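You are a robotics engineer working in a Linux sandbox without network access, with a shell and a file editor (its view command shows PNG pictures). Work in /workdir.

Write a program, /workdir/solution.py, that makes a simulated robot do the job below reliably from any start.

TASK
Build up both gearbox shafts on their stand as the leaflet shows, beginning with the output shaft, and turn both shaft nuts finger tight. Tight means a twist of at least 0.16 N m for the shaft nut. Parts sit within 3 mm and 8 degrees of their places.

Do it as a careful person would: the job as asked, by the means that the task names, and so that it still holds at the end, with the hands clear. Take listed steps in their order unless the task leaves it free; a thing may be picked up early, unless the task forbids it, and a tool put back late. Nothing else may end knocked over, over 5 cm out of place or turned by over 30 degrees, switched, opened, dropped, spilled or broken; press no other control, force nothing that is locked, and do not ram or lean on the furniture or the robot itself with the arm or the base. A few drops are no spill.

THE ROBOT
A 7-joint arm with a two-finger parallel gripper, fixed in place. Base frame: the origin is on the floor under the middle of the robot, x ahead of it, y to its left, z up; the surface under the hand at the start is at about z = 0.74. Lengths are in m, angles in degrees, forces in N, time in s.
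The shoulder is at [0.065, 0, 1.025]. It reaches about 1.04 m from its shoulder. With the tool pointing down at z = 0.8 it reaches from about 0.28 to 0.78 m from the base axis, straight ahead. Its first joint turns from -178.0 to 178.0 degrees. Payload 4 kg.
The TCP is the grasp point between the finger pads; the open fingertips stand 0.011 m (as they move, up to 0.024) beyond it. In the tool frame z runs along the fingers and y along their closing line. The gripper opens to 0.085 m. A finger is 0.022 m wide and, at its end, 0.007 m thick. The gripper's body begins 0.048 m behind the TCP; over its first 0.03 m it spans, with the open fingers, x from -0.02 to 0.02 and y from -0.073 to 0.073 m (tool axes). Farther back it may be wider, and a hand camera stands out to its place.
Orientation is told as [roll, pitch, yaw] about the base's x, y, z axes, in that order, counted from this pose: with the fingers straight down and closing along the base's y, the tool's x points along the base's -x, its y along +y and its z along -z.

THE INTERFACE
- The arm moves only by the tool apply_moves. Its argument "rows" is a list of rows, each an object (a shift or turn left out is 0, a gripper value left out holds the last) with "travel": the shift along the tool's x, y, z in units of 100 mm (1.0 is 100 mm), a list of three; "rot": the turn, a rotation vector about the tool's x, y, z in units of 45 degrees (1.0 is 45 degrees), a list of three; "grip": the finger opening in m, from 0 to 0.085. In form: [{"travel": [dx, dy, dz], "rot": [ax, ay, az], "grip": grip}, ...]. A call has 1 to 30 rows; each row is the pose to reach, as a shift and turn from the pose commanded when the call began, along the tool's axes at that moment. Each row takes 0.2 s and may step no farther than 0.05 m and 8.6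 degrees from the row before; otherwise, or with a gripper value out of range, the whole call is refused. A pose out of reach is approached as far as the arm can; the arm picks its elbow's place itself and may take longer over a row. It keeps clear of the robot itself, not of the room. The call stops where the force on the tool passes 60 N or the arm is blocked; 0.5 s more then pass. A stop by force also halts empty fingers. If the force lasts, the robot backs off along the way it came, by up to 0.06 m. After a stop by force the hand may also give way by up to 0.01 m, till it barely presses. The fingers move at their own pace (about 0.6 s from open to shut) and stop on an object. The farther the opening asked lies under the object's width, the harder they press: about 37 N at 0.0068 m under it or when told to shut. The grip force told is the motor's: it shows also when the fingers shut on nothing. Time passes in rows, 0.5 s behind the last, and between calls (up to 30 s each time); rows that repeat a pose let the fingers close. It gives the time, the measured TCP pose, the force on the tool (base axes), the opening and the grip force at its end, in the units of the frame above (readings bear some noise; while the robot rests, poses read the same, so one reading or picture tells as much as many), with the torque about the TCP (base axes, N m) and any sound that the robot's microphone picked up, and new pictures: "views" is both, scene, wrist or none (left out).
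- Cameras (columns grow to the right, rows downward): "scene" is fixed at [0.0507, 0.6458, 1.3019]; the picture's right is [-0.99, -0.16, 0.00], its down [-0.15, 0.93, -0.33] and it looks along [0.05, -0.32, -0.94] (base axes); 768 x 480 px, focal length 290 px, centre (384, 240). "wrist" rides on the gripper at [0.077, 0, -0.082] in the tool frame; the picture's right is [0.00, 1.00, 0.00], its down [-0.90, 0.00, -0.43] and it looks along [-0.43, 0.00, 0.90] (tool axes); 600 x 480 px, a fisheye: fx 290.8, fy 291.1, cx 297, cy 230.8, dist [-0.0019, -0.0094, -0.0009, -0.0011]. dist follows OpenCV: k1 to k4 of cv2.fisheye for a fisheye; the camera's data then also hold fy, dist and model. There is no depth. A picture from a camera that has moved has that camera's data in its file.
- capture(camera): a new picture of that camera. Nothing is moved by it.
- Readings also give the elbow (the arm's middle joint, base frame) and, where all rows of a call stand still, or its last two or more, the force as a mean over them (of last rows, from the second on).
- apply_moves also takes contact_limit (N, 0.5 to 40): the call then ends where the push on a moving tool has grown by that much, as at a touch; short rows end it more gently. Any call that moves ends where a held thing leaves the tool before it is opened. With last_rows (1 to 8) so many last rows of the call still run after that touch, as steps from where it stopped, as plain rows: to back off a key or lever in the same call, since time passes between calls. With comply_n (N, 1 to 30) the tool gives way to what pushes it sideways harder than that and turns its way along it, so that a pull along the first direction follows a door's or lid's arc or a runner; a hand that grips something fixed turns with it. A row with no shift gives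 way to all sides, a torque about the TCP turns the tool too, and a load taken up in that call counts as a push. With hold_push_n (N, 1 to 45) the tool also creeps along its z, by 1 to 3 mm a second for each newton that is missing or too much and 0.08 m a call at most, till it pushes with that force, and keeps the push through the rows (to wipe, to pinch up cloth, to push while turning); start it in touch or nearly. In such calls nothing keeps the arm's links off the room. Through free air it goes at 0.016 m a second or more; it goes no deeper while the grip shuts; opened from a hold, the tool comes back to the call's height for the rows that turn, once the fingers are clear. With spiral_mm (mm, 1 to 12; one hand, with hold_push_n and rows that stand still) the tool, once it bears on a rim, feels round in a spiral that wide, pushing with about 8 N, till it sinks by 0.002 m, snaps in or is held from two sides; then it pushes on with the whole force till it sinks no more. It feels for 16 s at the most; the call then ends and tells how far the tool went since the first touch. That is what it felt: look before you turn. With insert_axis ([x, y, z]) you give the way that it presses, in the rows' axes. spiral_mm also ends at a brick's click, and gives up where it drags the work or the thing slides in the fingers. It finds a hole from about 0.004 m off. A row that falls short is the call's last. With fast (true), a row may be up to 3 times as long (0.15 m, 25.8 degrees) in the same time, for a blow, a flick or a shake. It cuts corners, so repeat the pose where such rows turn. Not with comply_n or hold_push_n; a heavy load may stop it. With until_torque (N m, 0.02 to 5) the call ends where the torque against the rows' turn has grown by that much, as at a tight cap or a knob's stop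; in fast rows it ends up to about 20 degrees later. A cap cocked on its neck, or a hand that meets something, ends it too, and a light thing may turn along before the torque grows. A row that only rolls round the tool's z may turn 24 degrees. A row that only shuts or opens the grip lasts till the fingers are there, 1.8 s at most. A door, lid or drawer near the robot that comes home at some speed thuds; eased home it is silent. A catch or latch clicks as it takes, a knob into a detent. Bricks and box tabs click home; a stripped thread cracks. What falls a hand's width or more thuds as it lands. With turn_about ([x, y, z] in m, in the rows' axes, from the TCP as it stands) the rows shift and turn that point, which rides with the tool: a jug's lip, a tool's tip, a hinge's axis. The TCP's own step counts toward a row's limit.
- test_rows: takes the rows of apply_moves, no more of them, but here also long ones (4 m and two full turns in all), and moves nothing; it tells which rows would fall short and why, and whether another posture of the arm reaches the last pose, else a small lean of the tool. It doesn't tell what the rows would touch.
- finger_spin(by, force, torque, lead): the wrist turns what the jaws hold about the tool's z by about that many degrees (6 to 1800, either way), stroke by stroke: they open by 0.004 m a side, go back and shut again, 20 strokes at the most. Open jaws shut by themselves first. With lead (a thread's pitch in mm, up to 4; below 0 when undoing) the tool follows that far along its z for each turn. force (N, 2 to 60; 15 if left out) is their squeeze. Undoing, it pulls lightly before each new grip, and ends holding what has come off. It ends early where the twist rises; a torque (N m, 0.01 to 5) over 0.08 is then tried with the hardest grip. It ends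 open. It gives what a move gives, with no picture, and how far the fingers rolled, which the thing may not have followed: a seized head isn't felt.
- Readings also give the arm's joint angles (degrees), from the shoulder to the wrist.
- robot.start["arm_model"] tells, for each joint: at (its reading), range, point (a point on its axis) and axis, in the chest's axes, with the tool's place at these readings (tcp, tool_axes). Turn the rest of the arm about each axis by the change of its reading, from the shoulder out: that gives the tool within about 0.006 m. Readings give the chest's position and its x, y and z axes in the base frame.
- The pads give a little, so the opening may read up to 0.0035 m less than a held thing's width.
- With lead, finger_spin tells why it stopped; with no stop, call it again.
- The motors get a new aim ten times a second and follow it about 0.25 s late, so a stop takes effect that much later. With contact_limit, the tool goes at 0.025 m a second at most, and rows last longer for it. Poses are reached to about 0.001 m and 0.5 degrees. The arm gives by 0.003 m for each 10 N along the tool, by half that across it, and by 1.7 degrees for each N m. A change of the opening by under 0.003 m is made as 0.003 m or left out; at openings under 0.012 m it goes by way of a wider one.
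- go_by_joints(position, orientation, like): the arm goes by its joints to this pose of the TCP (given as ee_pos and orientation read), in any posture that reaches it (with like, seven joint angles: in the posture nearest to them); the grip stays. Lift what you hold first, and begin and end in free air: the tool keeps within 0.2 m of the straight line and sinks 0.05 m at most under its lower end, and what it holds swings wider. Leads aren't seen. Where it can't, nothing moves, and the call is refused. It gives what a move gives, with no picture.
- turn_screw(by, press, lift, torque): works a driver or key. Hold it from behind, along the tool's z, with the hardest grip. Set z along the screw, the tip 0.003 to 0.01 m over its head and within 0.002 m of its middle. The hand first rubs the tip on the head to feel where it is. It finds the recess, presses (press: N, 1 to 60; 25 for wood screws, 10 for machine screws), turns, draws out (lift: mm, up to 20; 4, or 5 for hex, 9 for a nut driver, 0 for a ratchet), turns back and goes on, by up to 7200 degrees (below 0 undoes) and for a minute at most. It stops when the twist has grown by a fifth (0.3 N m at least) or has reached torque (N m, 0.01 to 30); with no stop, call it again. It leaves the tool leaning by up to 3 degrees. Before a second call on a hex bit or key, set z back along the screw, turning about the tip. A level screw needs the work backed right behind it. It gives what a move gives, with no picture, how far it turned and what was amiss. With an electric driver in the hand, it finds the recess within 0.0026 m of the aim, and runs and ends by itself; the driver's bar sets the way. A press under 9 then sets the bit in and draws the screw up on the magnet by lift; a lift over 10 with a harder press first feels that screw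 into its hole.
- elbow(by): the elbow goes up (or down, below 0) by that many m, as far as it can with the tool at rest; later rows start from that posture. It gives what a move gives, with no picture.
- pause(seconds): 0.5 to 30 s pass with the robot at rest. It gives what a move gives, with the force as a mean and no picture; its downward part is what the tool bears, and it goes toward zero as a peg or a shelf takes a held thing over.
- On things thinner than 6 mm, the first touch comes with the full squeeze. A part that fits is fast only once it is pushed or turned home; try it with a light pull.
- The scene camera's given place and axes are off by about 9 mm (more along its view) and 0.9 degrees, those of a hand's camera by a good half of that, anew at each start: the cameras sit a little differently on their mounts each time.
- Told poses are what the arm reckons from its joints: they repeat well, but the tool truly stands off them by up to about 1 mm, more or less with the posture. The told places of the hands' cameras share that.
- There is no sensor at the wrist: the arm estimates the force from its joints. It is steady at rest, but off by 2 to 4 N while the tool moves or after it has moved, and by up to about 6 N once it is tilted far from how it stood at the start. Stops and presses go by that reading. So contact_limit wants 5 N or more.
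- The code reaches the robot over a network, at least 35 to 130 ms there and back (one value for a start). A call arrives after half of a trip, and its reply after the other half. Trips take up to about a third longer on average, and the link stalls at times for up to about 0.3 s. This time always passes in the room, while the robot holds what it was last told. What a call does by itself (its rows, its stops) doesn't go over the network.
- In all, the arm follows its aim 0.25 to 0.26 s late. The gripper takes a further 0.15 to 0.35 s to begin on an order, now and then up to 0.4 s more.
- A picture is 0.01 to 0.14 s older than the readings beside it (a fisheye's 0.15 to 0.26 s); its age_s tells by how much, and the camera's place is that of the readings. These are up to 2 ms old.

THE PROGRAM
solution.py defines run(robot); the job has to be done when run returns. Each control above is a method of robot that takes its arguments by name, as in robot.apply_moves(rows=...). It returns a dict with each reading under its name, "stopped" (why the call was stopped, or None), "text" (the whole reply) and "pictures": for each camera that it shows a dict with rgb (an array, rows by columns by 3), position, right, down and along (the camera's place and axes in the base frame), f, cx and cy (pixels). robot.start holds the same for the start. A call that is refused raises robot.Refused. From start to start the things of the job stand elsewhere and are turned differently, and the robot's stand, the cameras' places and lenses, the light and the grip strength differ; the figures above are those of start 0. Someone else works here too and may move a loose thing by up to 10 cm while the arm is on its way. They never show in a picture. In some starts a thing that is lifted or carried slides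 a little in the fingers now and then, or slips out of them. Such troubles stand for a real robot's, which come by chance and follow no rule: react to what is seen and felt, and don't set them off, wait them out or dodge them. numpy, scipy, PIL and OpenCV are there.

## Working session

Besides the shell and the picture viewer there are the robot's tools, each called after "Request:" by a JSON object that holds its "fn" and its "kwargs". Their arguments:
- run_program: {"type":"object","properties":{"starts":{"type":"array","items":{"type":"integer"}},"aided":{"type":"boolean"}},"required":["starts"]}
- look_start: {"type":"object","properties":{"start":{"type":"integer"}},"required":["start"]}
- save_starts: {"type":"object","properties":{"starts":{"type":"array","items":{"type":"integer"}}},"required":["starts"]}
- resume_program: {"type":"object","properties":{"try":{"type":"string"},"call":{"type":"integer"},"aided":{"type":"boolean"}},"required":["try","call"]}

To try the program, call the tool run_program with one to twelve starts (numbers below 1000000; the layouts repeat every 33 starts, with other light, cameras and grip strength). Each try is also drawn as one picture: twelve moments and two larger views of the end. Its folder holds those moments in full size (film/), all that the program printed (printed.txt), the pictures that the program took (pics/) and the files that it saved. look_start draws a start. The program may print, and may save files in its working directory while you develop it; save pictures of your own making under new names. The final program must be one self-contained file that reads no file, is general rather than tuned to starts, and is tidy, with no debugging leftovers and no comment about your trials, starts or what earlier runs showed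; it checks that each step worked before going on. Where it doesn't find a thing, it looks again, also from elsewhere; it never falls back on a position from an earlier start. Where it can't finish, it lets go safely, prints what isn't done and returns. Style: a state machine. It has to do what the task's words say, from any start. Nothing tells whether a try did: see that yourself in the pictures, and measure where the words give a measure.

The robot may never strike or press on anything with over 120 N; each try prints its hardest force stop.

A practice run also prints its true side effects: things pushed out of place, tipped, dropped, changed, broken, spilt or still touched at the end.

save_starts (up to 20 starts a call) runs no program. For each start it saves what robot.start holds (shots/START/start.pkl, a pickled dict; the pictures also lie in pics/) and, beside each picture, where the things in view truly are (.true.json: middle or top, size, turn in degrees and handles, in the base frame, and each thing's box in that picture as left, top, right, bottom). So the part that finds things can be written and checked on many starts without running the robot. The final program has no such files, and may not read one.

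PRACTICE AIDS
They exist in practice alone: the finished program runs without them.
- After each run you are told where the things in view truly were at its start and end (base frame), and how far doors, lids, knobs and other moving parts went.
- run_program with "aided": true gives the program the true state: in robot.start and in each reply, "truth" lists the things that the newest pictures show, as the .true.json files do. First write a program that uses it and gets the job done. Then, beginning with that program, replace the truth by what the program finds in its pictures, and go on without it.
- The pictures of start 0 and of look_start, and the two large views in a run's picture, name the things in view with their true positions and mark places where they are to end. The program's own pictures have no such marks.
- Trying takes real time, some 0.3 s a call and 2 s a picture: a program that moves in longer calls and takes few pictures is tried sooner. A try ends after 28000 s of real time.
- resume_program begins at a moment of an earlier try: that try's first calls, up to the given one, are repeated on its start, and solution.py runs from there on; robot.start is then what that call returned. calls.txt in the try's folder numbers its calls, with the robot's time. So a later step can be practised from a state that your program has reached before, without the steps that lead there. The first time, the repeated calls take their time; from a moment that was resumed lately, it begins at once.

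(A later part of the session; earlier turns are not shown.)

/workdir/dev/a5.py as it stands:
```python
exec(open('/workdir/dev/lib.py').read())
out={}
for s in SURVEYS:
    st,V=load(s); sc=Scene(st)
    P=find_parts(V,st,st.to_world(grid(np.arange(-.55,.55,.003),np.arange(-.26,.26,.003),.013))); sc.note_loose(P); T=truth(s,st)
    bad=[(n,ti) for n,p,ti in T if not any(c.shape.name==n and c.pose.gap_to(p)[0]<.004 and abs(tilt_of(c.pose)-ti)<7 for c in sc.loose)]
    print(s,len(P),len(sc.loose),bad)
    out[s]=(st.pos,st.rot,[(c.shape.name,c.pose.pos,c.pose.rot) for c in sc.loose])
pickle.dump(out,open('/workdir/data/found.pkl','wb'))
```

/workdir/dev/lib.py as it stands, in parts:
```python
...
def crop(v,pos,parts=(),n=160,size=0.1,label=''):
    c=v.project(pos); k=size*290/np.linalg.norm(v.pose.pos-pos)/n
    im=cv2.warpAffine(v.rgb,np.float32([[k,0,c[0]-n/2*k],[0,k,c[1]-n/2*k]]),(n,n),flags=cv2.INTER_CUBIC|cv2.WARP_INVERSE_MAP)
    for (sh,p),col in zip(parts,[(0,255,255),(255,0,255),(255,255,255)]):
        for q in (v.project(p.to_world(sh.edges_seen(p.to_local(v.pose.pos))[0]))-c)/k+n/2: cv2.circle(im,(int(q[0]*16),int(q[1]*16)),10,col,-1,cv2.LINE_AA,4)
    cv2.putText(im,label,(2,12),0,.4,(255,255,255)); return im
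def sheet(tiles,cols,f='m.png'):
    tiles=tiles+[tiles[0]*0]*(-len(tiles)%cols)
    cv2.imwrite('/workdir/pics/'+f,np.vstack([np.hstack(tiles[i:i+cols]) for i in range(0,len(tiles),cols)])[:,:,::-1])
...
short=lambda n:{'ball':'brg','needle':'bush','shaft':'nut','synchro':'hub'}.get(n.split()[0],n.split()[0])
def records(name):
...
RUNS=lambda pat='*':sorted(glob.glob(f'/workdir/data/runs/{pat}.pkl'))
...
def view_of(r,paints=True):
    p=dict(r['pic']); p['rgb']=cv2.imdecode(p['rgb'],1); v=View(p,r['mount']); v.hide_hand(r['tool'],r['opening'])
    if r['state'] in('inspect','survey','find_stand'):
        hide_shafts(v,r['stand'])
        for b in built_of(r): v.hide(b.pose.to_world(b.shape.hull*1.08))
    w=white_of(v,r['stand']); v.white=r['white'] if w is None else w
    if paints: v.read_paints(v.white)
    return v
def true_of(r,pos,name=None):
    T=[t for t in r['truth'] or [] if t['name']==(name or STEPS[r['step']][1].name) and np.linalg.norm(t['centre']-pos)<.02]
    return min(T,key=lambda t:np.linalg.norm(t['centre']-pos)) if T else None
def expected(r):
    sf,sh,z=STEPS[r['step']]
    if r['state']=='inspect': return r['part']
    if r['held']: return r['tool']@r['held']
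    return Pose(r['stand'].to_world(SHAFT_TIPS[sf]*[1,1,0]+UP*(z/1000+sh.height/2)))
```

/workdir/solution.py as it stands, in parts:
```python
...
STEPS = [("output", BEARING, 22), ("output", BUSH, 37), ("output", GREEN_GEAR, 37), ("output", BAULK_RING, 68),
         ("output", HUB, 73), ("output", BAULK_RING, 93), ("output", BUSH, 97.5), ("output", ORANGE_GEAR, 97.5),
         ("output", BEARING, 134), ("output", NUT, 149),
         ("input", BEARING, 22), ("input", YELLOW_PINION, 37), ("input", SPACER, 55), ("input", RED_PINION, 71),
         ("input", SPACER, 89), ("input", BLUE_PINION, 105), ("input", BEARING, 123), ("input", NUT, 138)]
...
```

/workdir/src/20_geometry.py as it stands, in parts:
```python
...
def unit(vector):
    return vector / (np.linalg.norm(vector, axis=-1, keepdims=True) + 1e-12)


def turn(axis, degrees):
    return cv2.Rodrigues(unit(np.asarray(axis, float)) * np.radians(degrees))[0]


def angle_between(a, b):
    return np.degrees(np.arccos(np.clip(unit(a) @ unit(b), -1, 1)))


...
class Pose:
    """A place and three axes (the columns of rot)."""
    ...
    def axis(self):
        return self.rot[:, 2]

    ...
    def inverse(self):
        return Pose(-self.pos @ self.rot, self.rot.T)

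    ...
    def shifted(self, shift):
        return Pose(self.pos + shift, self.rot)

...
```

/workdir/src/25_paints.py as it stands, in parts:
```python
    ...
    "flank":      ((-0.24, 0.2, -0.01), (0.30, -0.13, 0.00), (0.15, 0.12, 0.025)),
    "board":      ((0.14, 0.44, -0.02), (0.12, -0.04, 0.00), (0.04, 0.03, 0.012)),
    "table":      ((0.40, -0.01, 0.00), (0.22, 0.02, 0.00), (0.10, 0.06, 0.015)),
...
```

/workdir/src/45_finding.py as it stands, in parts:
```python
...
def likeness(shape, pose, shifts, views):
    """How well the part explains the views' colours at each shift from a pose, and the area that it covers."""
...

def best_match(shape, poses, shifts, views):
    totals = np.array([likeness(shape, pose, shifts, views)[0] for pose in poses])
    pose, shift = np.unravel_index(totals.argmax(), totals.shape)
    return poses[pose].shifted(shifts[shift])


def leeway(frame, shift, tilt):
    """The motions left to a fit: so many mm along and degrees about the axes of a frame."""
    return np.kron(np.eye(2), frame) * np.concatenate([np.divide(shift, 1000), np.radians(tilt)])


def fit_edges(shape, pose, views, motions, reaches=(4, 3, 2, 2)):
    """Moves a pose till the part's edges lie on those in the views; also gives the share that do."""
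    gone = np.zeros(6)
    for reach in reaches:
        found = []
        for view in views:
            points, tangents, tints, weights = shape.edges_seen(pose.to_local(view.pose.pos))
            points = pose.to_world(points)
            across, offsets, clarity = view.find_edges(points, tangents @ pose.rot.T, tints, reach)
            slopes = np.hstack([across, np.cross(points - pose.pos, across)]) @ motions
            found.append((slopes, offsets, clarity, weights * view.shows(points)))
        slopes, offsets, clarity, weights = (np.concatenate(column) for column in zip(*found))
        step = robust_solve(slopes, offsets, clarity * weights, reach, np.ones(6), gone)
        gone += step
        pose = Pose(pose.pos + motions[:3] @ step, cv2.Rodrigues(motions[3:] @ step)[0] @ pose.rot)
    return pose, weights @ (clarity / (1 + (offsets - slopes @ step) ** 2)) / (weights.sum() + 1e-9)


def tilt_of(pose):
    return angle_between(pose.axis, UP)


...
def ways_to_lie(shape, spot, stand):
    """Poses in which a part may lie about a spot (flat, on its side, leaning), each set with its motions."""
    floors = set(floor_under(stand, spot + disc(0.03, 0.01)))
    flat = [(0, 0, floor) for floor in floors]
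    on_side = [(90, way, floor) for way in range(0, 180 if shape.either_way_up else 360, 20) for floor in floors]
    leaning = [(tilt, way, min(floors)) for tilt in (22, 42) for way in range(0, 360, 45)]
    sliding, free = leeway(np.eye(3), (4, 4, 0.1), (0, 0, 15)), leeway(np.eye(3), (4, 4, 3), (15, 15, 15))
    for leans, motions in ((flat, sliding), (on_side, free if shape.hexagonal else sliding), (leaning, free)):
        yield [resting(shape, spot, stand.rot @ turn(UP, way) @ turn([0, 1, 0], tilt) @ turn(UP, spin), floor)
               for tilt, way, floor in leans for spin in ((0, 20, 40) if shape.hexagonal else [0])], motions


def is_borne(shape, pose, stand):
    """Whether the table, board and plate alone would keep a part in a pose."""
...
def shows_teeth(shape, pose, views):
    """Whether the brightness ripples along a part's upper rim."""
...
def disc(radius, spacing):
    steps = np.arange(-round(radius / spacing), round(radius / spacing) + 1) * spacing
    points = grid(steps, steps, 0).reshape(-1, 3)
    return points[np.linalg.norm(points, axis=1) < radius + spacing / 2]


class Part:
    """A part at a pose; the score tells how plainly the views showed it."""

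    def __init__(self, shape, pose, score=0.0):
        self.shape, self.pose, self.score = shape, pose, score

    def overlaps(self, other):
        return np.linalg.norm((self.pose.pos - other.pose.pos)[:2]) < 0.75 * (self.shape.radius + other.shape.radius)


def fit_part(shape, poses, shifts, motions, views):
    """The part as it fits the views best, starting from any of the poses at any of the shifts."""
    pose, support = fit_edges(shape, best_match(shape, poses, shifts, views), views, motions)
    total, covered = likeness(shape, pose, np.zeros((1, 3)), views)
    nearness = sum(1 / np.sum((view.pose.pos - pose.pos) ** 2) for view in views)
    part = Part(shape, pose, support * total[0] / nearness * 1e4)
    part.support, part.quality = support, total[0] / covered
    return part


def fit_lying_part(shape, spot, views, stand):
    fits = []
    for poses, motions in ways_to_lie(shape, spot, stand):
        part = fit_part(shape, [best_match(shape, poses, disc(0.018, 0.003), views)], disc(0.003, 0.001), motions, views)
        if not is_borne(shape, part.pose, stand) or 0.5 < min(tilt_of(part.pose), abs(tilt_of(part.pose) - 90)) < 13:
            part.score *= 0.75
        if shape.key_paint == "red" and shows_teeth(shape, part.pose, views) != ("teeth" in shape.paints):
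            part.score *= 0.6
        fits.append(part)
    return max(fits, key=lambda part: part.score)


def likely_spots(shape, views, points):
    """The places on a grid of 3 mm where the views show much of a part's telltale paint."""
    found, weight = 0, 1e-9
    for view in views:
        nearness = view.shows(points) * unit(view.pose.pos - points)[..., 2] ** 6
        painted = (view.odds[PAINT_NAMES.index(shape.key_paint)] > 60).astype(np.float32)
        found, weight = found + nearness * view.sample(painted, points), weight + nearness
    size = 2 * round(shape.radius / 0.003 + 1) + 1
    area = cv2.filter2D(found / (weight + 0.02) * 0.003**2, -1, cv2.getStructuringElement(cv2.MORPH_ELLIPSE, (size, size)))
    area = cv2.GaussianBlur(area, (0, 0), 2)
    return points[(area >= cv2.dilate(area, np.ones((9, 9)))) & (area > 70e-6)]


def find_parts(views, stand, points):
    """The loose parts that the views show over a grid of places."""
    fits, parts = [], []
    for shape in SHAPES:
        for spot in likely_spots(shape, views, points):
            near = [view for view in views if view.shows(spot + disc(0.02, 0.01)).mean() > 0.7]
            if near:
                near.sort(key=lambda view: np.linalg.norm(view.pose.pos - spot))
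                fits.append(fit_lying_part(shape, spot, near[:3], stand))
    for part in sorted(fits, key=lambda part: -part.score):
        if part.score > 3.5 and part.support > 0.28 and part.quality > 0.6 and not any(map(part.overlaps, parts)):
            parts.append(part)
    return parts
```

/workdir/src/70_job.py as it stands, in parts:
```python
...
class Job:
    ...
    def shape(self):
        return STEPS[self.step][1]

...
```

View /workdir/pics/m.png

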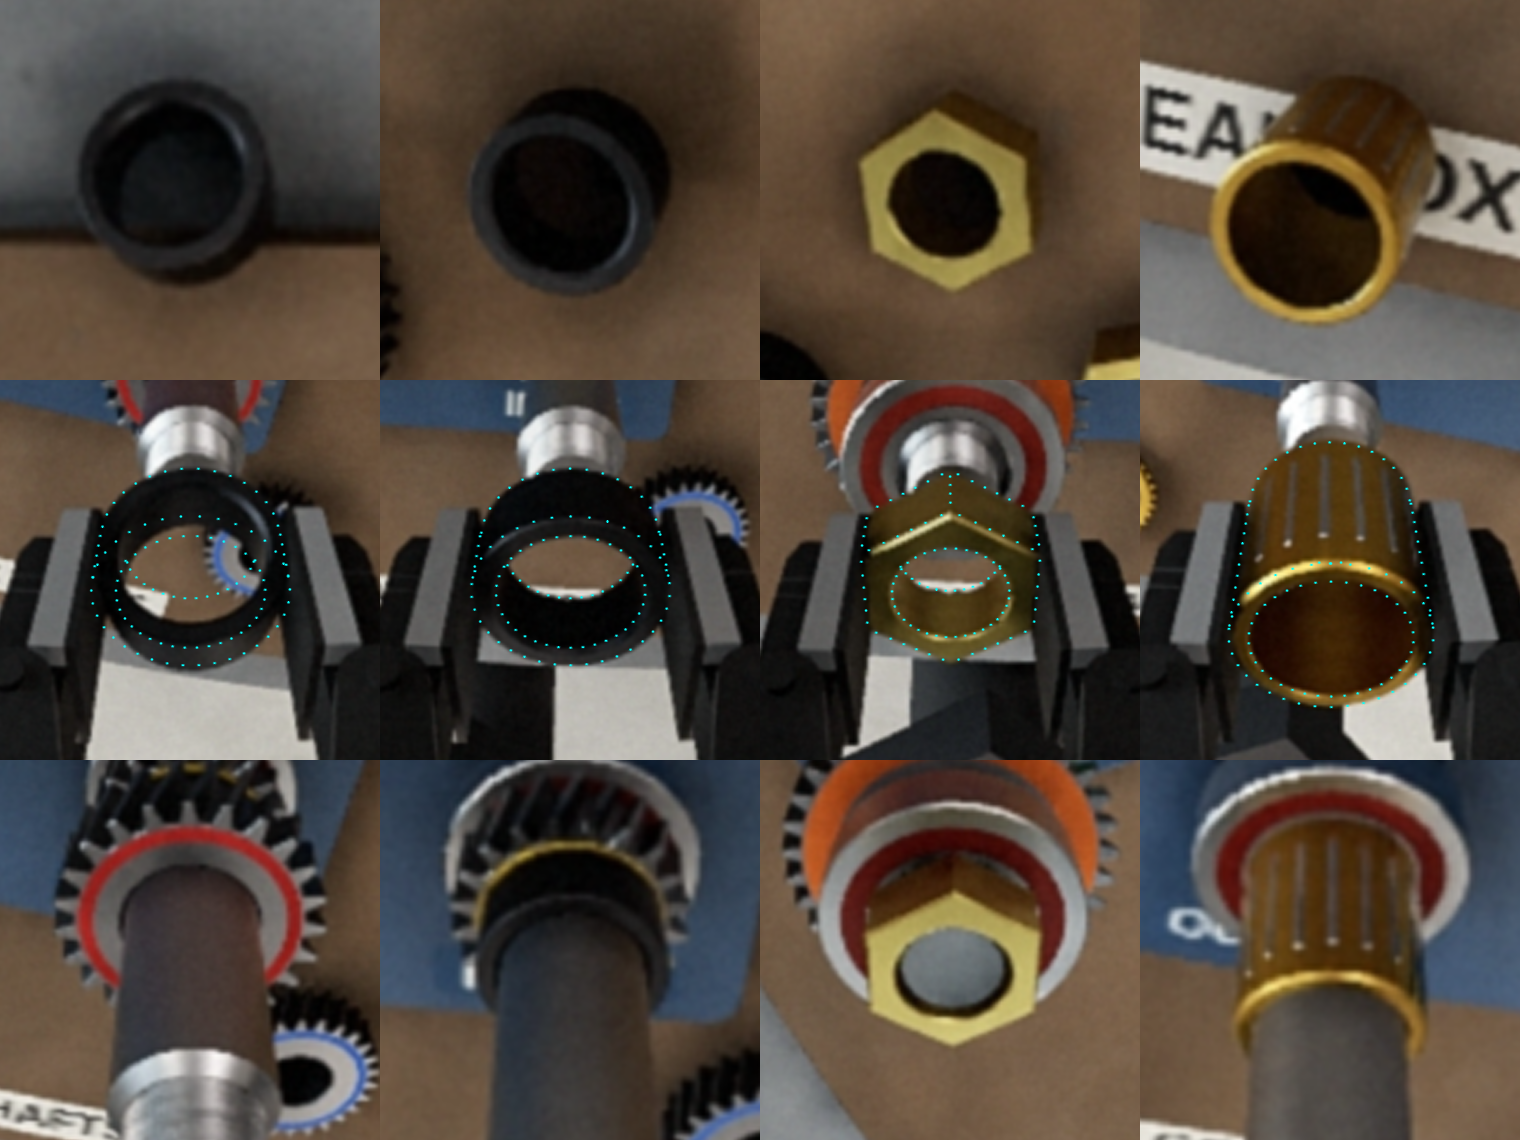

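```bash
cd /workdir && python - <<'E'
import re
p='src/25_paints.py'; s=open(p).read()
a=s.index('    "red":'); b=s.index('    "board":')
s=s[:a]+'''    "red":        ((-0.03, 1.03, -0.5), (0.09, -0.27, 0.13), (0.14, 0.06, 0.03)),
    "green":      ((0.08, -0.13, 0.67), (0.15, 0.01, -0.06), (0.12, 0.05, 0.09)),
    "orange":     ((0.30, 1.02, -0.14), (0.14, -0.25, 0.10), (0.12, 0.12, 0.04)),
    "yellow":     ((0.57, 0.68, 0.25), (0.01, 0.14, 0.06), (0.14, 0.07, 0.03)),
    "blue":       ((0.32, -0.72, -0.16), (0.02, 0.27, 0.045), (0.13, 0.06, 0.025)),
    "brass":      ((0.05, 0.85, 0.135), (0.37, -0.10, 0.03), (0.14, 0.15, 0.05)),
    "bronze":     ((0.02, 0.70, 0.08), (0.42, -0.16, 0.02), (0.15, 0.19, 0.06)),
    "zinc":       ((0.33, 0.56, 0.19), (0.27, -0.08, -0.01), (0.16, 0.08, 0.035)),
    "zinc flank": ((-0.32, 0.7, 0.11), (0.30, -0.08, 0.025), (0.14, 0.15, 0.055)),
    "black":      ((-0.93, 0.03, -0.01), (0.45, 0.00, 0.00), (0.15, 0.12, 0.025)),
    "steel":      ((0.38, 0.03, -0.02), (0.00, 0.06, -0.03), (0.28, 0.06, 0.03)),
    "teeth":      ((-0.22, 0.08, -0.02), (0.47, -0.03, 0.0), (0.15, 0.15, 0.05)),
    "bore":       ((-1.05, 0.06, -0.01), (0.55, 0.00, 0.00), (0.15, 0.16, 0.03)),
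    "gilt bore":  ((-0.95, 0.6, 0.02), (0.53, 0.20, 0.05), (0.20, 0.30, 0.07)),
    "flank":      ((-0.2, 0.17, -0.02), (0.26, -0.13, 0.00), (0.17, 0.11, 0.025)),
'''+s[b:]
open(p,'w').write(s)

p='src/45_finding.py'; s=open(p).read()
a=s.index('def best_match'); b=s.index('def leeway')
s=s[:a]+'''def best_matches(shape, poses, shifts, views):
    """The poses, each at the shift that suits it most, with the likeliest first."""
    totals = np.array([likeness(shape, pose, shifts, views)[0] for pose in poses])
    return [poses[i].shifted(shifts[totals[i].argmax()]) for i in np.argsort(-totals.max(1))]


'''+s[b:]
a=s.index('class Part'); b=s.index('def likely_spots')
s=s[:a]+'''class Part:
    """A part at a pose, with how well its edges and its colours matched the views, and a score made of both."""

    def __init__(self, shape, pose, edges=0.0, colours=0.0, score=0.0):
        self.shape, self.pose, self.edges, self.colours, self.score = shape, pose, edges, colours, score

    def overlaps(self, other):
        return np.linalg.norm((self.pose.pos - other.pose.pos)[:2]) < 0.75 * (self.shape.radius + other.shape.radius)


def fit_part(shape, pose, motions, views):
    """The part as it fits the views best near a pose."""
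    pose, edges = fit_edges(shape, pose, views, motions)
    total, covered = likeness(shape, pose, np.zeros((1, 3)), views)
    nearness = sum(1 / np.sum((view.pose.pos - pose.pos) ** 2) for view in views)
    return Part(shape, pose, edges, total[0] / covered, edges * total[0] / nearness * 1e4)


def fit_lying_part(shape, spot, views, stand):
    fits = []
    for poses, motions, count in ways_to_lie(shape, spot, stand):
        for pose in best_matches(shape, poses, disc(0.018, 0.003), views)[:count]:
            part = fit_part(shape, best_matches(shape, [pose], disc(0.003, 0.001), views)[0], motions, views)
            if not is_borne(shape, part.pose, stand) or 0.5 < min(tilt_of(part.pose), abs(tilt_of(part.pose) - 90)) < 13:
                part.score *= 0.75
            if shape.key_paint == "red" and shows_teeth(shape, part.pose, views) != ("teeth" in shape.paints):
                part.score *= 0.6
            fits.append(part)
            if part.colours < 0.4:
                break
    return max(fits, key=lambda part: part.score)


'''+s[b:]
s=s.replace("for leans, motions in ((flat, sliding), (on_side, free if shape.hexagonal else sliding), (leaning, free)):","for leans, motions, count in ((flat, sliding, 2), (on_side, free if shape.hexagonal else sliding, 1), (leaning, free, 4)):")
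s=s.replace("if shape.hexagonal else [0])], motions\n","if shape.hexagonal else [0])], motions, count\n")
s=s.replace("part.support > 0.28 and part.quality > 0.6","part.edges > 0.28 and part.colours > 0.6")
open(p,'w').write(s)
E
cat > dev/c1.py <<'E'
# inspect benchmark: refit each final inspection and compare with the truth
exec(open('/workdir/dev/lib.py').read())
from multiprocessing import Pool
cv2.setNumThreads(1)
def one(f):
    R=records(f); out=[]
    for i,r in enumerate(R):
        if r['state']=='aim' and R[i-1]['state']=='inspect':
            sh=STEPS[r['step']][1]; V=[view_of(x) for x in R[i-2:i]]; t=time.process_time()
            p=fit_lying_part(sh,r['part'].pos+[.004,-.005,0],V,r['stand']); T=true_of(R[i-1],p.pose.pos) or true_of(R[i-2],p.pose.pos)
            out.append((r['run'],r['step'],short(sh.name),tilt_of(p.pose),T['tilt'] if T else -1,(p.pose.pos-T['centre'])*1e3 if T else np.zeros(3),min(angle_between(p.pose.axis,r['part'].axis),angle_between(-p.pose.axis,r['part'].axis)),p.edges,p.colours,p.score,time.process_time()-t))
    return out
if __name__=='__main__':
    O=sum(Pool(2).map(one,RUNS(sys.argv[1] if sys.argv[1:] else '*')),[])
    for o in O:
        if o[3]>1 and (sys.argv[2:] or abs(o[3]-o[4])>3) or o[4]>1>o[3] or o[6]>3 or np.linalg.norm(o[5])>2.2 or o[7]<.4: print('%s %2d %-6s tilt %.0f true %.0f off %s vs run %.0f e%.2f c%.2f s%.1f'%(*o[:5],o[5].round(1),*o[6:10]))
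    for n in sorted({o[2] for o in O}):
        A=np.array([o[7:] for o in O if o[2]==n]); print('%-7s'%n,len(A),'min',A.min(0).round(2),'med',np.median(A,0).round(2))
E
sed -i 's/^for s in SURVEYS:/def one(s):/; s/^    out\[s\]=(\(.*\))$/    return (\1)/; s/^pickle.dump(out,/from multiprocessing import Pool\ncv2.setNumThreads(1)\nout=dict(zip(SURVEYS,Pool(2).map(one,SURVEYS)))\npickle.dump(out,/' dev/a5.py
export OMP_NUM_THREADS=1 OPENBLAS_NUM_THREADS=1; time python dev/c1.py '*' all; time python dev/a5.py
```

```text
011_0 14 spacer tilt 31 true 31 off [ 1.1  0.4 -0.1] vs run 3 e0.57 c2.79 s15.6
011_0 17 nut    tilt 30 true -1 off [0. 0. 0.] vs run 0 e0.65 c2.83 s14.9
011_1  1 bush   tilt 90 true 91 off [-0.6 -0.3  0.7] vs run 8 e0.45 c1.56 s9.2
011_1  6 bush   tilt 90 true 90 off [-0.5  0.8  0.7] vs run 0 e0.46 c1.70 s10.3
011_1  7 orange tilt 22 true 22 off [-0.6 -0.2 -0.4] vs run 0 e0.57 c2.11 s48.3
011_1 10 brg    tilt 18 true 18 off [0.  0.9 0.2] vs run 1 e0.58 c2.31 s28.7
011_21  0 brg    tilt 18 true 18 off [ 0.4 -0.1  0.8] vs run 0 e0.66 c1.68 s24.0
011_21  2 green  tilt 18 true 18 off [ 0.6 -0.3  0.9] vs run 0 e0.56 c1.33 s27.9
011_21  4 hub    tilt 22 true 22 off [ 0.8  1.1 -0.6] vs run 1 e0.71 c2.00 s35.0
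011_21  8 brg    tilt 26 true 25 off [ 1.2 -0.  -0.1] vs run 0 e0.59 c2.02 s22.9
011_21 11 yellow tilt 29 true 29 off [1.  0.2 0.5] vs run 1 e0.65 c2.19 s23.3
011_21 13 red    tilt 23 true 22 off [1.  0.2 0.8] vs run 1 e0.68 c1.84 s26.9
011_21 14 spacer tilt 28 true 29 off [ 0.5 -0.1  0.8] vs run 62 e0.60 c2.75 s16.9
011_21 16 brg    tilt 18 true 18 off [ 0.9 -0.6  0.3] vs run 0 e0.57 c2.30 s26.4
011_30  2 green  tilt 22 true 21 off [-0.4 -0.8  0. ] vs run 0 e0.57 c1.93 s41.4
011_30  6 bush   tilt 90 true 90 off [-0.1 -0.   0.7] vs run 0 e0.51 c1.94 s12.7
011_30  7 orange tilt 20 true 20 off [-0.1  0.   0.1] vs run 0 e0.64 c2.05 s51.4
011_30  8 brg    tilt 23 true 23 off [-0.3  0.3  0.5] vs run 0 e0.58 c2.14 s24.6
011_30 15 blue   tilt 19 true 19 off [-0.1  0.5  0.5] vs run 0 e0.60 c2.20 s33.0
011_30 16 brg    tilt 21 true 20 off [-0.4 -0.5  0.5] vs run 0 e0.60 c1.89 s23.2
baulk   8 min [ 0.58  1.26 19.02  0.06] med [ 0.62  1.36 20.6   0.06]
blue    4 min [ 0.59  1.89 32.53  0.07] med [ 0.61  2.09 33.1   0.08]
brg     16 min [ 0.57  1.49 20.34  0.07] med [ 0.61  1.94 24.79  0.08]
bush    8 min [0.45 1.56 9.15 0.06] med [ 0.55  2.45 15.63  0.07]
green   4 min [ 0.53  1.33 27.93  0.08] med [ 0.56  1.97 47.92  0.1 ]
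hub     4 min [ 0.64  2.   35.03  0.07] med [ 0.68  2.14 38.72  0.08]
nut     8 min [ 0.6   2.44 11.86  0.09] med [ 0.64  2.64 14.15  0.1 ]
orange  4 min [ 0.57  1.87 48.3   0.08] med [ 0.66  2.08 52.32  0.1 ]
red     4 min [ 0.62  1.69 23.84  0.07] med [ 0.66  1.85 26.04  0.08]
spacer  8 min [ 0.52  1.92 12.06  0.06] med [ 0.56  2.28 13.04  0.06]
yellow  4 min [ 0.57  1.66 15.54  0.07] med [ 0.6   1.99 19.57  0.08]
4 18 18 []
6 18 18 []
9 18 18 []
13 18 18 []
30 18 18 []
31 18 18 []
0 18 18 []
1 20 18 []
17 19 18 []
21 19 18 [('spacer sleeve', 32)]
real	0m6.402s
user	0m10.417s
sys	0m1.815s

real	1m0.554s
user	1m39.493s
sys	0m1.105s
```

```bash
cd /workdir && python - <<'E'
p='src/45_finding.py'; s=open(p).read()
b=s.index('def likely_spots')
s=s[:b]+'''def fit_held_part(shape, expected, tool, view):
    """The part between the pads, where it may have slid, and swung about the line along which they close."""
    sight = unit(expected.pos - view.pose.pos)
    shifts = np.arange(-0.018, 0.018, 0.001)[:, None] * np.cross(sight, tool.rot[:, 1])
    poses = [Pose(expected.pos + sight * farther, turn(tool.rot[:, 1], swung) @ expected.rot)
             for farther in np.arange(-0.012, 0.02, 0.006) for swung in range(-96, 97, 12)]
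    motions = leeway(tool.rot, (3, 0.5, 3), (0.5, 15, 0.5))
    fits = [fit_part(shape, pose, motions, [view], (8, 6, 4, 3, 2, 2))
            for pose in [expected] + best_matches(shape, poses, shifts, [view])[:10]]
    return max(fits, key=lambda part: part.edges * part.colours)


'''+s[b:]
s=s.replace("def fit_edges(shape, pose, views, motions, reaches=(4, 3, 2, 2)):","def fit_edges(shape, pose, motions, views, reaches):")
s=s.replace("def fit_part(shape, pose, motions, views):","def fit_part(shape, pose, motions, views, reaches=(4, 3, 3, 2, 2)):").replace("fit_edges(shape, pose, views, motions)","fit_edges(shape, pose, motions, views, reaches)")
open(p,'w').write(s)
E
cat > dev/c2.py <<'E'
# in-hand benchmark
exec(open('/workdir/dev/lib.py').read())
from multiprocessing import Pool
cv2.setNumThreads(1)
def err(sh,tool,held,p):
    h=tool.inverse()@p.pose; a=h.axis*(np.sign(h.axis@held.axis) if sh.either_way_up else 1)
    return np.array([*((h.pos-held.pos)*1e3),np.degrees(np.arctan2(np.cross(held.axis,a)[1],held.axis@a)),p.edges,p.colours])
def one(f):
    R=records(f); out=[]; rng=np.random.default_rng(0)
    for i,r in enumerate(R):
        if r['state']=='aim' and R[i-1]['state']=='inspect':
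            sh=STEPS[r['step']][1]; v=view_of(r); tool,held=r['tool'],r['held']
            p=fit_held_part(sh,tool@held,tool,v); e=err(sh,tool,held,p); h=tool.inverse()@p.pose; bad=[]
            for k in range(N):
                q=fit_held_part(sh,tool@Pose(h.pos+[rng.uniform(-8,8),0,rng.uniform(-12,4)],turn([0,1,0],rng.uniform(-70,70))@h.rot),tool,v); d=err(sh,tool,h,q)
                if np.linalg.norm(d[:3])>1.2 or abs(d[3])>3: bad.append(d.round(1))
            out.append((r['run'],r['step'],short(sh.name),tilt_of(r['part']),e,bad,crop(v,p.pose.pos,[(sh,p.pose)],n=300,size=sh.radius*2+.03,label='%s %d'%(r['run'],r['step']))))
    return out
N=int(sys.argv[2]) if sys.argv[2:] else 3
if __name__=='__main__':
    O=sum(Pool(2).map(one,RUNS(sys.argv[1] if sys.argv[1:] else '*')),[]); tiles=[]
    for o in O:
        if o[5] or np.linalg.norm(o[4][:3])>2.5 or abs(o[4][3])>4 or o[4][4]<.3: print('%s %2d %-6s tilt %.0f'%o[:4],o[4].round(2),*o[5]); tiles.append(o[6])
    for n in sorted({o[2] for o in O}):
        A=np.array([o[4] for o in O if o[2]==n and o[3]<1]); print('%-7s'%n,len(A),'med',np.median(A,0).round(2),'sd',(1.5*np.median(abs(A-np.median(A,0)),0)).round(2),'min',A.min(0)[4:].round(2))
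    if tiles: sheet(tiles[:15],5)
E
export OMP_NUM_THREADS=1 OPENBLAS_NUM_THREADS=1; time python dev/c2.py
```

```text
011_0  0 brg    tilt 0 [ 0.76  0.31 -1.02  0.23  0.63  0.76] [  2191.4      0.   -7683.4    -64.3      0.  -59526.8] [ -7735.6     -0.    1012.3     57.8      0.  -30411.1] [   1706.2      -0.     -328.1       6.1       0.  -812401.7]
011_0  1 bush   tilt 0 [-0.35  0.38  0.14 -0.26  0.58  2.36] [6961.2    0.  1053.7  -69.6    0.  7382.2] [  5718.5      0.  -11462.6     32.2      0.       0. ] [-5189.5     0.   1810.9     5.8     0.      0. ]
011_0  2 green  tilt 0 [-0.31  0.53  0.22 -0.3   0.58  1.13] [  -3204.6       0.    -5237.      -66.        0.  -202497.9] [  -6011.5       0.    -1270.       20.6       0.  -235057.7] [   1846.2      -0.    -5861.2      69.6       0.  -141419.5]
011_0  3 baulk  tilt 0 [-0.3   0.16 -0.34  0.43  0.64  1.53] [  7693.4     -0.   -1031.3     21.1      0.  -35144.1] [  3015.1     -0.   -5777.3    -51.1      0.  -35100.6] [   3543.8      -0.    -3594.3     -26.6       0.  -223926.1]
011_0  4 hub    tilt 0 [-0.75  0.26 -0.34 -0.37  0.66  1.4 ] [-237.4   -0.  2242.5   62.9    0.4   -0.9] [  -2275.3      -0.    -2855.5     -24.9       0.  -267107.3] [ 1508.8     0.  -6593.4   -15.2     0.  30085.2]
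011_0  5 baulk  tilt 0 [ 0.37  0.67 -0.32 -0.81  0.64  1.49] [  6244.4      0.   -8365.5     17.2      0.  -37059.2] [ -6655.8     -0.    1322.3     40.2      0.  -71795.5] [-4170.1    -0.   2023.7   -61.8     0.      0. ]
011_0  6 bush   tilt 0 [ 0.91  0.39 -1.34 -0.11  0.61  2.59] [ -2622.1      0.   -9595.5     -7.       0.  -29427.2] [ 4741.2    -0.  -8309.7   -62.7     0.      0. ] [ -1527.2      0.   -8823.8    -57.3      0.  -51598.9]
011_0  7 orange tilt 0 [-0.28  0.43 -0.08 -0.03  0.66  1.07] [   1285.3      -0.    -7220.9      24.1       0.  -217027. ] [-4807.8    -0.   3073.8   -18.9     0.      0. ] [  -6312.1      -0.    -1934.3      59.8       0.  -259577.4]
011_0  8 brg    tilt 0 [ 0.05  0.45  0.08 -0.49  0.63  0.88] [-961.8   -0.  3271.1  -78.8    0.1    2.2] [ -1196.3      0.   -2076.6     69.3      0.  120989.2] [  7183.1     -0.   -4639.3     36.1      0.  -22351.8]
011_0  9 nut    tilt 0 [-0.91  0.27  2.03 -1.65  0.6   2.24] [   -41.2      0.   -3531.      40.       0.  -46100.2] [   -1365.5        0.      -248.3       29.6        0.  -1014384.5] [  6913.      -0.  -10161.1     32.1      0.  -12839.3]
011_0 10 brg    tilt 0 [ 0.32  0.22 -0.45 -0.23  0.63  1.18] [  6838.8     -0.    3486.8    -67.9      0.  -21999.4] [ 5818.2    -0.   3699.1    64.      0.  33871.2] [-5619.8     0.   3562.1    54.6     0.      0. ]
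011_0 11 yellow tilt 0 [-0.28  0.02  0.52 -1.12  0.67  1.35] [ 5158.      0.  -4320.2   -37.5     0.  88941. ] [  4830.1     -0.    2776.5    -32.7      0.  -18819.5] [    623.       -0.    -4916.       60.3       0.  -164828.2]
011_0 12 spacer tilt 0 [ 0.39 -0.18 -0.77  0.07  0.67  2.09] [ -7351.8     -0.    -287.9     16.       0.  -42075. ] [ -7546.2     -0.    -492.5    -67.8      0.  -37051.6] [  4127.2      0.   -3795.9     60.1      0.  -48948.1]
011_0 13 red    tilt 0 [-1.49  0.5   0.25 -0.82  0.69  1.25] [ -6942.7      0.    1461.1    -60.7      0.  -96558.5] [  -2491.        0.    -5115.2      65.2       0.  -181873.8] [   995.7     -0.   -7858.2    -36.2      0.  -89207.7]
011_0 14 spacer tilt 34 [ 0.25  0.17 -3.59 -4.33  0.48  2.52] [  6209.9     -0.   -8386.1    -52.6      0.  -15820.1] [ -3386.7      0.   -2622.       7.6      0.  114636.5] [  4955.4     -0.   -3032.4    -29.6      0.  -87836.9]
011_0 15 blue   tilt 0 [-0.24  0.38 -0.54  0.29  0.65  0.82] [-1393.7    -0.   1089.9    17.7     0.1     2.5] [ 7345.2     0.  -6089.5     7.4     0.  40393.3] [1502.8   -0.  1572.7  -49.6    0.     0. ]
011_0 16 brg    tilt 0 [0.68 0.31 0.11 0.03 0.64 0.94] [-1497.9    -0.   2558.1   -50.1     0.1    -1.1] [  5163.3     -0.   -5353.9     46.2      0.  -35807.2] [ -7840.7      0.   -6159.3    -59.       0.  -23246.9]
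011_0 17 nut    tilt 30 [ 0.34 -0.04  0.65 -0.82  0.54  2.23] [  2441.8     -0.   -7618.4     28.4      0.  -33787.9] [ 7100.8     0.  -9970.9    51.1     0.  -8048.9] [ -7048.6     -0.   -5907.7     -9.8      0.  -24642.4]
011_1  0 brg    tilt 0 [ 1.08  0.    0.04 -0.24  0.51  1.96] [  2191.4      0.   -7683.4    -64.3      0.  -57915.9] [-7735.6    -0.   1012.3    57.8     0.   6844.5] [   1706.2       0.     -328.1       6.1       0.  -712634.1]
011_1  1 bush   tilt 90 [-0.83 -0.06  0.39  0.58  0.52  1.48] [  6961.2     -0.    1053.7    -69.6      0.  -41470. ] [  5718.5      0.  -11462.6     32.2      0.    -287.4] [-5189.5     0.   1810.9     5.8     0.      0. ]
011_1  2 green  tilt 0 [-0.32  0.15  0.06 -0.5   0.56  1.71] [ -3204.6      0.   -5237.     -66.       0.  -99415.1] [ -6011.5      0.   -1270.      20.6      0.  138777.7] [   1846.2      -0.    -5861.2      69.6       0.  -116003.2]
011_1  3 baulk  tilt 0 [ 0.64 -0.28 -0.79  0.59  0.54  1.42] [ 7693.4    -0.  -1031.3    21.1     0.      0. ] [  3015.1      0.   -5777.3    -51.1      0.  -30184.9] [ 3543.8     0.  -3594.3   -26.6     0.      0. ]
011_1  4 hub    tilt 0 [-1.01 -0.04  1.09 -0.79  0.65  2.03] [-241.2    0.  2217.7  -73.4    0.2   -0.2] [ -2275.3      0.   -2855.5    -24.9      0.  -51427.4] [ 1508.8    -0.  -6593.4   -15.2     0.  -4469.8]
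011_1  5 baulk  tilt 0 [-1.41 -0.07  1.   -1.42  0.54  1.46] [ 6244.4    -0.  -8365.5    17.2     0.    124.8] [ -6655.8     -0.    1322.3     40.2      0.  -71429.3] [-4170.1    -0.   2023.7   -61.8     0.      0. ]
011_1  6 bush   tilt 90 [-1.29  0.04  1.32  0.68  0.52  1.18] [ -2622.1      0.   -9595.5     -7.       0.  -18036.5] [ 4741.2    -0.  -8309.7   -62.7     0.  -5073.1] [ -1527.2      0.   -8823.8    -57.3      0.  -11312.6]
011_1  7 orange tilt 23 [-1.   -0.05  1.5  -0.73  0.57  1.57] [ 1285.3     0.  -7220.9    24.1     0.  76439.8] [-4807.8    -0.   3073.8   -18.9     0.      0. ] [-6312.1    -0.  -1934.3    59.8     0.  38053.5]
011_1  8 brg    tilt 0 [-0.17 -0.02  1.77 -0.85  0.52  2.14] [-935.1   -0.  3272.9   72.3    0.    -1.7] [ -1196.3      0.   -2076.6     69.3      0.  715075.3] [  7183.1     -0.   -4639.3     36.1      0.  -21127.2]
011_1  9 nut    tilt 0 [-1.62 -0.03  1.49 -1.99  0.55  2.31] [   -41.2     -0.   -3531.      40.       0.  -50197.3] [   -1365.5       -0.      -248.3       29.6        0.  -1008251.4] [  6913.       0.  -10161.1     32.1      0.    8090.4]
011_1 10 brg    tilt 17 [ 0.35 -0.12  0.62 -0.93  0.57  1.33] [   6838.8       0.     3486.8     -67.9       0.  -115182.5] [ 5818.2     0.   3699.1    64.      0.  70260.2] [-5619.8     0.   3562.1    54.6     0.      0. ]
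011_1 11 yellow tilt 0 [-0.8  -0.04  0.96 -1.39  0.59  2.03] [ 5158.      0.  -4320.2   -37.5     0.  99262.7] [ 4830.1     0.   2776.5   -32.7     0.  26972.6] [    623.        0.    -4916.       60.3       0.  -145428.1]
011_1 12 spacer tilt 0 [-0.39  0.02  0.74 -0.54  0.69  1.99] [ -7351.8     -0.    -287.9     16.       0.  -41964.6] [ -7546.2     -0.    -492.5    -67.8      0.  -36684.5] [  4127.2      0.   -3795.9     60.1      0.  -52171.4]
011_1 13 red    tilt 0 [-0.46  0.06  0.28  0.1   0.64  1.95] [ -6942.7      0.    1461.1    -60.7      0.  -29365.6] [  -2491.        0.    -5115.2      65.2       0.  -183056.1] [   995.7      0.   -7858.2    -36.2      0.  -95000.7]
011_1 14 spacer tilt 0 [-0.73 -0.1   1.46 -1.02  0.69  1.97] [  6209.9      0.   -8386.1    -52.6      0.  -11902.4] [  -3386.7      -0.    -2622.        7.6       0.  -144731.1] [  4955.4     -0.   -3032.4    -29.6      0.  -54008.4]
011_1 15 blue   tilt 0 [-0.82 -0.06  0.07 -0.07  0.57  2.11] [-1418.7    -0.   1087.5   108.4     0.2     1.3] [ 7345.2     0.  -6089.5     7.4     0.  10604.1] [   1502.8       0.     1572.7     -49.6       0.  -221800.9]
011_1 16 brg    tilt 0 [-0.2  -0.12  0.91 -1.11  0.55  1.65] [-1502.8     0.   2541.3    39.3     0.1     1.2] [  5163.3     -0.   -5353.9     46.2      0.  -35038.1] [ -7840.7     -0.   -6159.3    -59.       0.  -22407.3]
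011_1 17 nut    tilt 0 [ -2.27   0.05   2.47 -11.48   0.45   1.72] [  2441.8     -0.   -7618.4     28.4      0.  -26797.8] [ 7100.8    -0.  -9970.9    51.1     0.   7518. ] [ -7048.6      0.   -5907.7     -9.8      0.  -13680.5]
011_21  0 brg    tilt 18 [0.81 0.76 1.31 0.35 0.59 0.94] [  2191.4      0.   -7683.4    -64.3      0.  -29622.4] [ -7735.6     -0.    1012.3     57.8      0.  -27938.1] [    1706.2        0.      -328.1        6.1        0.  -1598502.8]
011_21  1 bush   tilt 0 [ 0.72  0.27 -0.28 -0.18  0.75  2.17] [ 6961.2    -0.   1053.7   -69.6     0.  12583.7] [  5718.5     -0.  -11462.6     32.2      0.    3597.1] [-5189.5     0.   1810.9     5.8     0.      0. ]
011_21  2 green  tilt 18 [0.78 0.26 1.49 8.3  0.55 1.11] [  -3204.6       0.    -5237.      -66.        0.  -295433.7] [ -6011.5     -0.   -1270.      20.6      0.  -88265.3] [   1846.2       0.    -5861.2      69.6       0.  -187346.3]
011_21  3 baulk  tilt 0 [-0.62  0.31 -0.67  0.24  0.68  1.61] [  7693.4     -0.   -1031.3     21.1      0.  -52996.6] [  3015.1      0.   -5777.3    -51.1      0.  -98913.4] [   3543.8      -0.    -3594.3     -26.6       0.  -236446.4]
011_21  4 hub    tilt 23 [-0.2   0.28 -1.59 -0.7   0.73  1.69] [-244.3    0.  2247.6  -79.8    0.1   -2.4] [  -2275.3       0.    -2855.5     -24.9       0.  -127642.1] [ 1508.8    -0.  -6593.4   -15.2     0.  -6797.2]
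011_21  5 baulk  tilt 0 [-1.15  0.11  1.33 -0.75  0.66  1.59] [  6244.4      0.   -8365.5     17.2      0.  -45480.4] [ -6655.8     -0.    1322.3     40.2      0.  -71758.7] [-4170.1    -0.   2023.7   -61.8     0.      0. ]
011_21  6 bush   tilt 0 [-0.17  0.36 -1.02 -0.48  0.73  2.26] [ -2622.1     -0.   -9595.5     -7.       0.  -30844.8] [ 4741.2    -0.  -8309.7   -62.7     0.   4228. ] [ -1527.2      0.   -8823.8    -57.3      0.  -52304.9]
011_21  7 orange tilt 0 [ 0.58  0.24  0.4  -0.01  0.63  1.26] [   1285.3      -0.    -7220.9      24.1       0.  -188175.4] [-4797.3     0.   3078.9    29.9     0.      1.7] [  -6312.1       0.    -1934.3      59.8       0.  -229532.9]
011_21  8 brg    tilt 26 [-1.92  0.42  0.39 -0.82  0.47  1.13] [-935.5    0.  3266.5   87.9    0.5    0.8] [ -1196.3     -0.   -2076.6     69.3      0.  945005. ] [  7183.1      0.   -4639.3     36.1      0.  -33101.1]
011_21  9 nut    tilt 0 [-0.88  0.05  0.92 -0.75  0.65  2.44] [   -41.2     -0.   -3531.      40.       0.  -45284.1] [   -1365.5       -0.      -248.3       29.6        0.  -1018419.1] [  6913.       0.  -10161.1     32.1      0.    7410.1]
011_21 10 brg    tilt 0 [ 1.38  0.22 -0.6  -0.98  0.6   1.57] [  6838.8     -0.    3486.8    -67.9      0.  -41286.5] [ 5818.2    -0.   3699.1    64.      0.  38905.1] [-5612.2    -0.   3573.8    43.1     0.      0.4]
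011_21 11 yellow tilt 30 [-0.7   0.58  1.25  0.83  0.63  0.88] [  5158.      -0.   -4320.2    -37.5      0.  -52321.8] [  4830.1      0.    2776.5    -32.7      0.  -60893.4] [   623.      -0.   -4916.      60.3      0.  -40214. ]
011_21 12 spacer tilt 0 [ 0.22  0.06 -0.47  0.17  0.67  2.03] [ -7351.8      0.    -287.9     16.       0.  -42035.6] [ -7546.2      0.    -492.5    -67.8      0.  -37084.5] [  4127.2      0.   -3795.9     60.1      0.  -71228.2]
011_21 13 red    tilt 23 [ 0.47  0.4  -0.15  0.8   0.67  0.8 ] [ -6942.7      0.    1461.1    -60.7      0.  -47003.5] [ -2491.       0.   -5115.2     65.2      0.  -56470.2] [   995.7      0.   -7858.2    -36.2      0.  -46860.1]
011_21 14 spacer tilt 33 [ -0.25   0.3    0.5  -63.31   0.69   1.67] [  6209.9     -0.   -8386.1    -52.6      0.  -19473.3] [  -3386.7       0.    -2622.        7.6       0.  -130566.8] [  4955.4     -0.   -3032.4    -29.6      0.  -98606.8]
011_21 15 blue   tilt 0 [-0.81  0.1   0.45 -0.62  0.61  2.13] [-1402.3    -0.   1088.8    19.2     0.1     0.1] [  7345.2      0.   -6089.5      7.4      0.  -78272.6] [  1502.8     -0.    1572.7    -49.6      0.  270312.8]
011_21 16 brg    tilt 18 [-0.5   0.38  0.82 -0.59  0.6   1.41] [-1485.3    -0.   2572.6    34.6     0.3     1.4] [  5163.3     -0.   -5353.9     46.2      0.  -37339.5] [ -7840.7      0.   -6159.3    -59.       0.  -17273. ]
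011_21 17 nut    tilt 0 [ 0.    0.14 -0.13 -0.58  0.66  2.41] [  2441.8      0.   -7618.4     28.4      0.  -33418.4] [ 7100.8     0.  -9970.9    51.1     0.   6924.4] [ -7048.6     -0.   -5907.7     -9.8      0.  -24596.5]
011_30  0 brg    tilt 0 [ 0.09 -0.23  0.78 -0.28  0.57  1.98] [  2191.4      0.   -7683.4    -64.3      0.  -58895. ] [-7735.6    -0.   1012.3    57.8     0.  27630.5] [   1706.2      -0.     -328.1       6.1       0.  -876349.4]
011_30  1 bush   tilt 0 [ 0.34 -0.05 -0.34 -0.55  0.68  1.62] [  6961.2      0.    1053.7    -69.6      0.  -12218.5] [  5718.5      0.  -11462.6     32.2      0.       0. ] [-5189.5    -0.   1810.9     5.8     0.      0. ]
011_30  2 green  tilt 22 [ 0.22 -0.16  0.12  3.49  0.53  1.23] [  -3204.6       0.    -5237.      -66.        0.  -187366.8] [-6011.5    -0.  -1270.     20.6     0.  -6533. ] [  1846.2      0.   -5861.2     69.6      0.  -68628.6]
011_30  3 baulk  tilt 0 [-0.15 -0.14  1.81 -1.12  0.63  1.49] [  7693.4     -0.   -1031.3     21.1      0.  -30458.5] [  3015.1     -0.   -5777.3    -51.1      0.  -47666.6] [   3543.8      -0.    -3594.3     -26.6       0.  -186769.5]
011_30  4 hub    tilt 0 [-1.01 -0.1   0.4  -0.34  0.68  2.3 ] [-240.7    0.  2230.   -87.5    0.3   -0.4] [  -2275.3       0.    -2855.5     -24.9       0.  -391741.1] [   1508.8      -0.    -6593.4     -15.2       0.  -145273.9]
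011_30  5 baulk  tilt 0 [-0.05 -0.14  0.11 -0.74  0.62  1.45] [  6244.4     -0.   -8365.5     17.2      0.  -31030.8] [ -6655.8      0.    1322.3     40.2      0.  -71733.9] [-4170.1     0.   2023.7   -61.8     0.      0. ]
011_30  6 bush   tilt 90 [-0.65  0.09  2.05  1.31  0.6   0.96] [ -2622.1     -0.   -9595.5     -7.       0.  -17412.8] [ 4741.2     0.  -8309.7   -62.7     0.  -9132. ] [ -1527.2      0.   -8823.8    -57.3      0.  -11138.9]
011_30  7 orange tilt 20 [ 2.04 -0.   -2.5  -0.93  0.61  1.11] [  1285.3      0.   -7220.9     24.1      0.  -77445.5] [-4807.8    -0.   3073.8   -18.9     0.      0. ] [ -6312.1      0.   -1934.3     59.8      0.  -69551.9]
011_30  8 brg    tilt 23 [-0.65 -0.33  1.48 -0.72  0.57  1.56] [-974.9   -0.  3285.9   86.4    0.3   -1.5] [  -1196.3       0.    -2076.6      69.3       0.  -441255.7] [  7183.1     -0.   -4639.3     36.1      0.  -34720.4]
011_30  9 nut    tilt 0 [-0.36  0.19  0.36 -0.77  0.59  2.3 ] [    -41.2      -0.    -3531.       40.        0.  -141151.9] [   -1365.5       -0.      -248.3       29.6        0.  -1023331.9] [  6913.       0.  -10161.1     32.1      0.    7822.2]
011_30 10 brg    tilt 0 [ 0.01  0.05 -1.15 -0.36  0.6   1.64] [ 6838.8     0.   3486.8   -67.9     0.  -4484.8] [  5818.2     -0.    3699.1     64.       0.  -56548.6] [-5619.8     0.   3562.1    54.6     0.      0. ]
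011_30 11 yellow tilt 0 [-0.04 -0.19 -0.1  -0.54  0.65  1.74] [ 5158.      0.  -4320.2   -37.5     0.  92331.6] [ 4830.1    -0.   2776.5   -32.7     0.  -2914.2] [    623.        0.    -4916.       60.3       0.  -102071. ]
011_30 12 spacer tilt 0 [-0.29 -0.08 -0.45 -0.79  0.68  1.77] [ -7351.8     -0.    -287.9     16.       0.  -41936.9] [ -7546.2     -0.    -492.5    -67.8      0.  -36521.8] [  4127.2      0.   -3795.9     60.1      0.  -76389.3]
011_30 13 red    tilt 0 [ 0.14 -0.05 -0.09 -0.59  0.67  1.77] [ -6942.7      0.    1461.1    -60.7      0.  -61427.8] [ -2491.       0.   -5115.2     65.2      0.  -68983.5] [   995.7     -0.   -7858.2    -36.2      0.  -37347.8]
011_30 14 spacer tilt 0 [ 0.01 -0.02  0.   -0.67  0.7   1.96] [ 6209.9     0.  -8386.1   -52.6     0.  -6708.1] [  -3386.7      -0.    -2622.        7.6       0.  -144855.7] [  4955.4      0.   -3032.4    -29.6      0.  -52310.9]
011_30 15 blue   tilt 19 [-0.16 -0.04 -0.22 -0.49  0.6   2.03] [-1373.      0.   1096.4   113.8     0.      0.8] [ 7345.2    -0.  -6089.5     7.4     0.  42848.5] [1502.8   -0.  1572.7  -49.6    0.     0. ]
011_30 16 brg    tilt 20 [-0.87 -0.26  0.85 -1.01  0.56  1.71] [-1496.5     0.   2545.     20.      0.2     1.5] [  5163.3      0.   -5353.9     46.2      0.  -48402.6] [-7840.7     0.  -6159.3   -59.      0.  26422. ]
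011_30 17 nut    tilt 0 [ 0.12  0.06 -0.04 -0.98  0.56  2.28] [  2441.8     -0.   -7618.4     28.4      0.  -30792.4] [ 7100.8    -0.  -9970.9    51.1     0.   8068.1] [ -7048.6      0.   -5907.7     -9.8      0.  -21808.7]
baulk   8 med [-0.23  0.02 -0.11 -0.74  0.63  1.49] sd [0.74 0.24 0.94 0.79 0.02 0.06] min [0.54 1.42]
blue    3 med [-0.81  0.1   0.07 -0.07  0.61  2.11] sd [0.02 0.24 0.57 0.53 0.05 0.03] min [0.57 0.82]
brg     10 med [ 0.2   0.13  0.06 -0.32  0.6   1.61] sd [0.58 0.25 1.03 0.39 0.05 0.6 ] min [0.51 0.76]
bush    5 med [ 0.34  0.36 -0.34 -0.26  0.68  2.26] sd [0.76 0.05 0.73 0.23 0.1  0.15] min [0.58 1.62]
green   2 med [-0.32  0.34  0.14 -0.4   0.57  1.42] sd [0.01 0.29 0.12 0.15 0.02 0.43] min [0.56 1.13]
hub     3 med [-1.01 -0.04  0.4  -0.37  0.66  2.03] sd [0.   0.09 1.03 0.05 0.02 0.4 ] min [0.65 1.4 ]
nut     7 med [-0.88  0.06  0.92 -0.98  0.59  2.3 ] sd [1.11 0.11 1.44 0.6  0.07 0.08] min [0.45 1.72]
orange  2 med [ 0.15  0.34  0.16 -0.02  0.65  1.17] sd [0.64 0.14 0.36 0.02 0.02 0.14] min [0.63 1.07]
red     3 med [-0.46  0.06  0.25 -0.59  0.67  1.77] sd [0.9  0.17 0.04 0.34 0.03 0.28] min [0.64 1.25]
spacer  6 med [-0.14 -0.05 -0.23 -0.61  0.68  1.98] sd [0.46 0.09 0.6  0.45 0.02 0.06] min [0.67 1.77]
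yellow  3 med [-0.28 -0.04  0.52 -1.12  0.65  1.74] sd [0.35 0.09 0.65 0.4  0.03 0.43] min [0.59 1.35]
real	0m14.258s
user	0m26.718s
sys	0m1.025s
```

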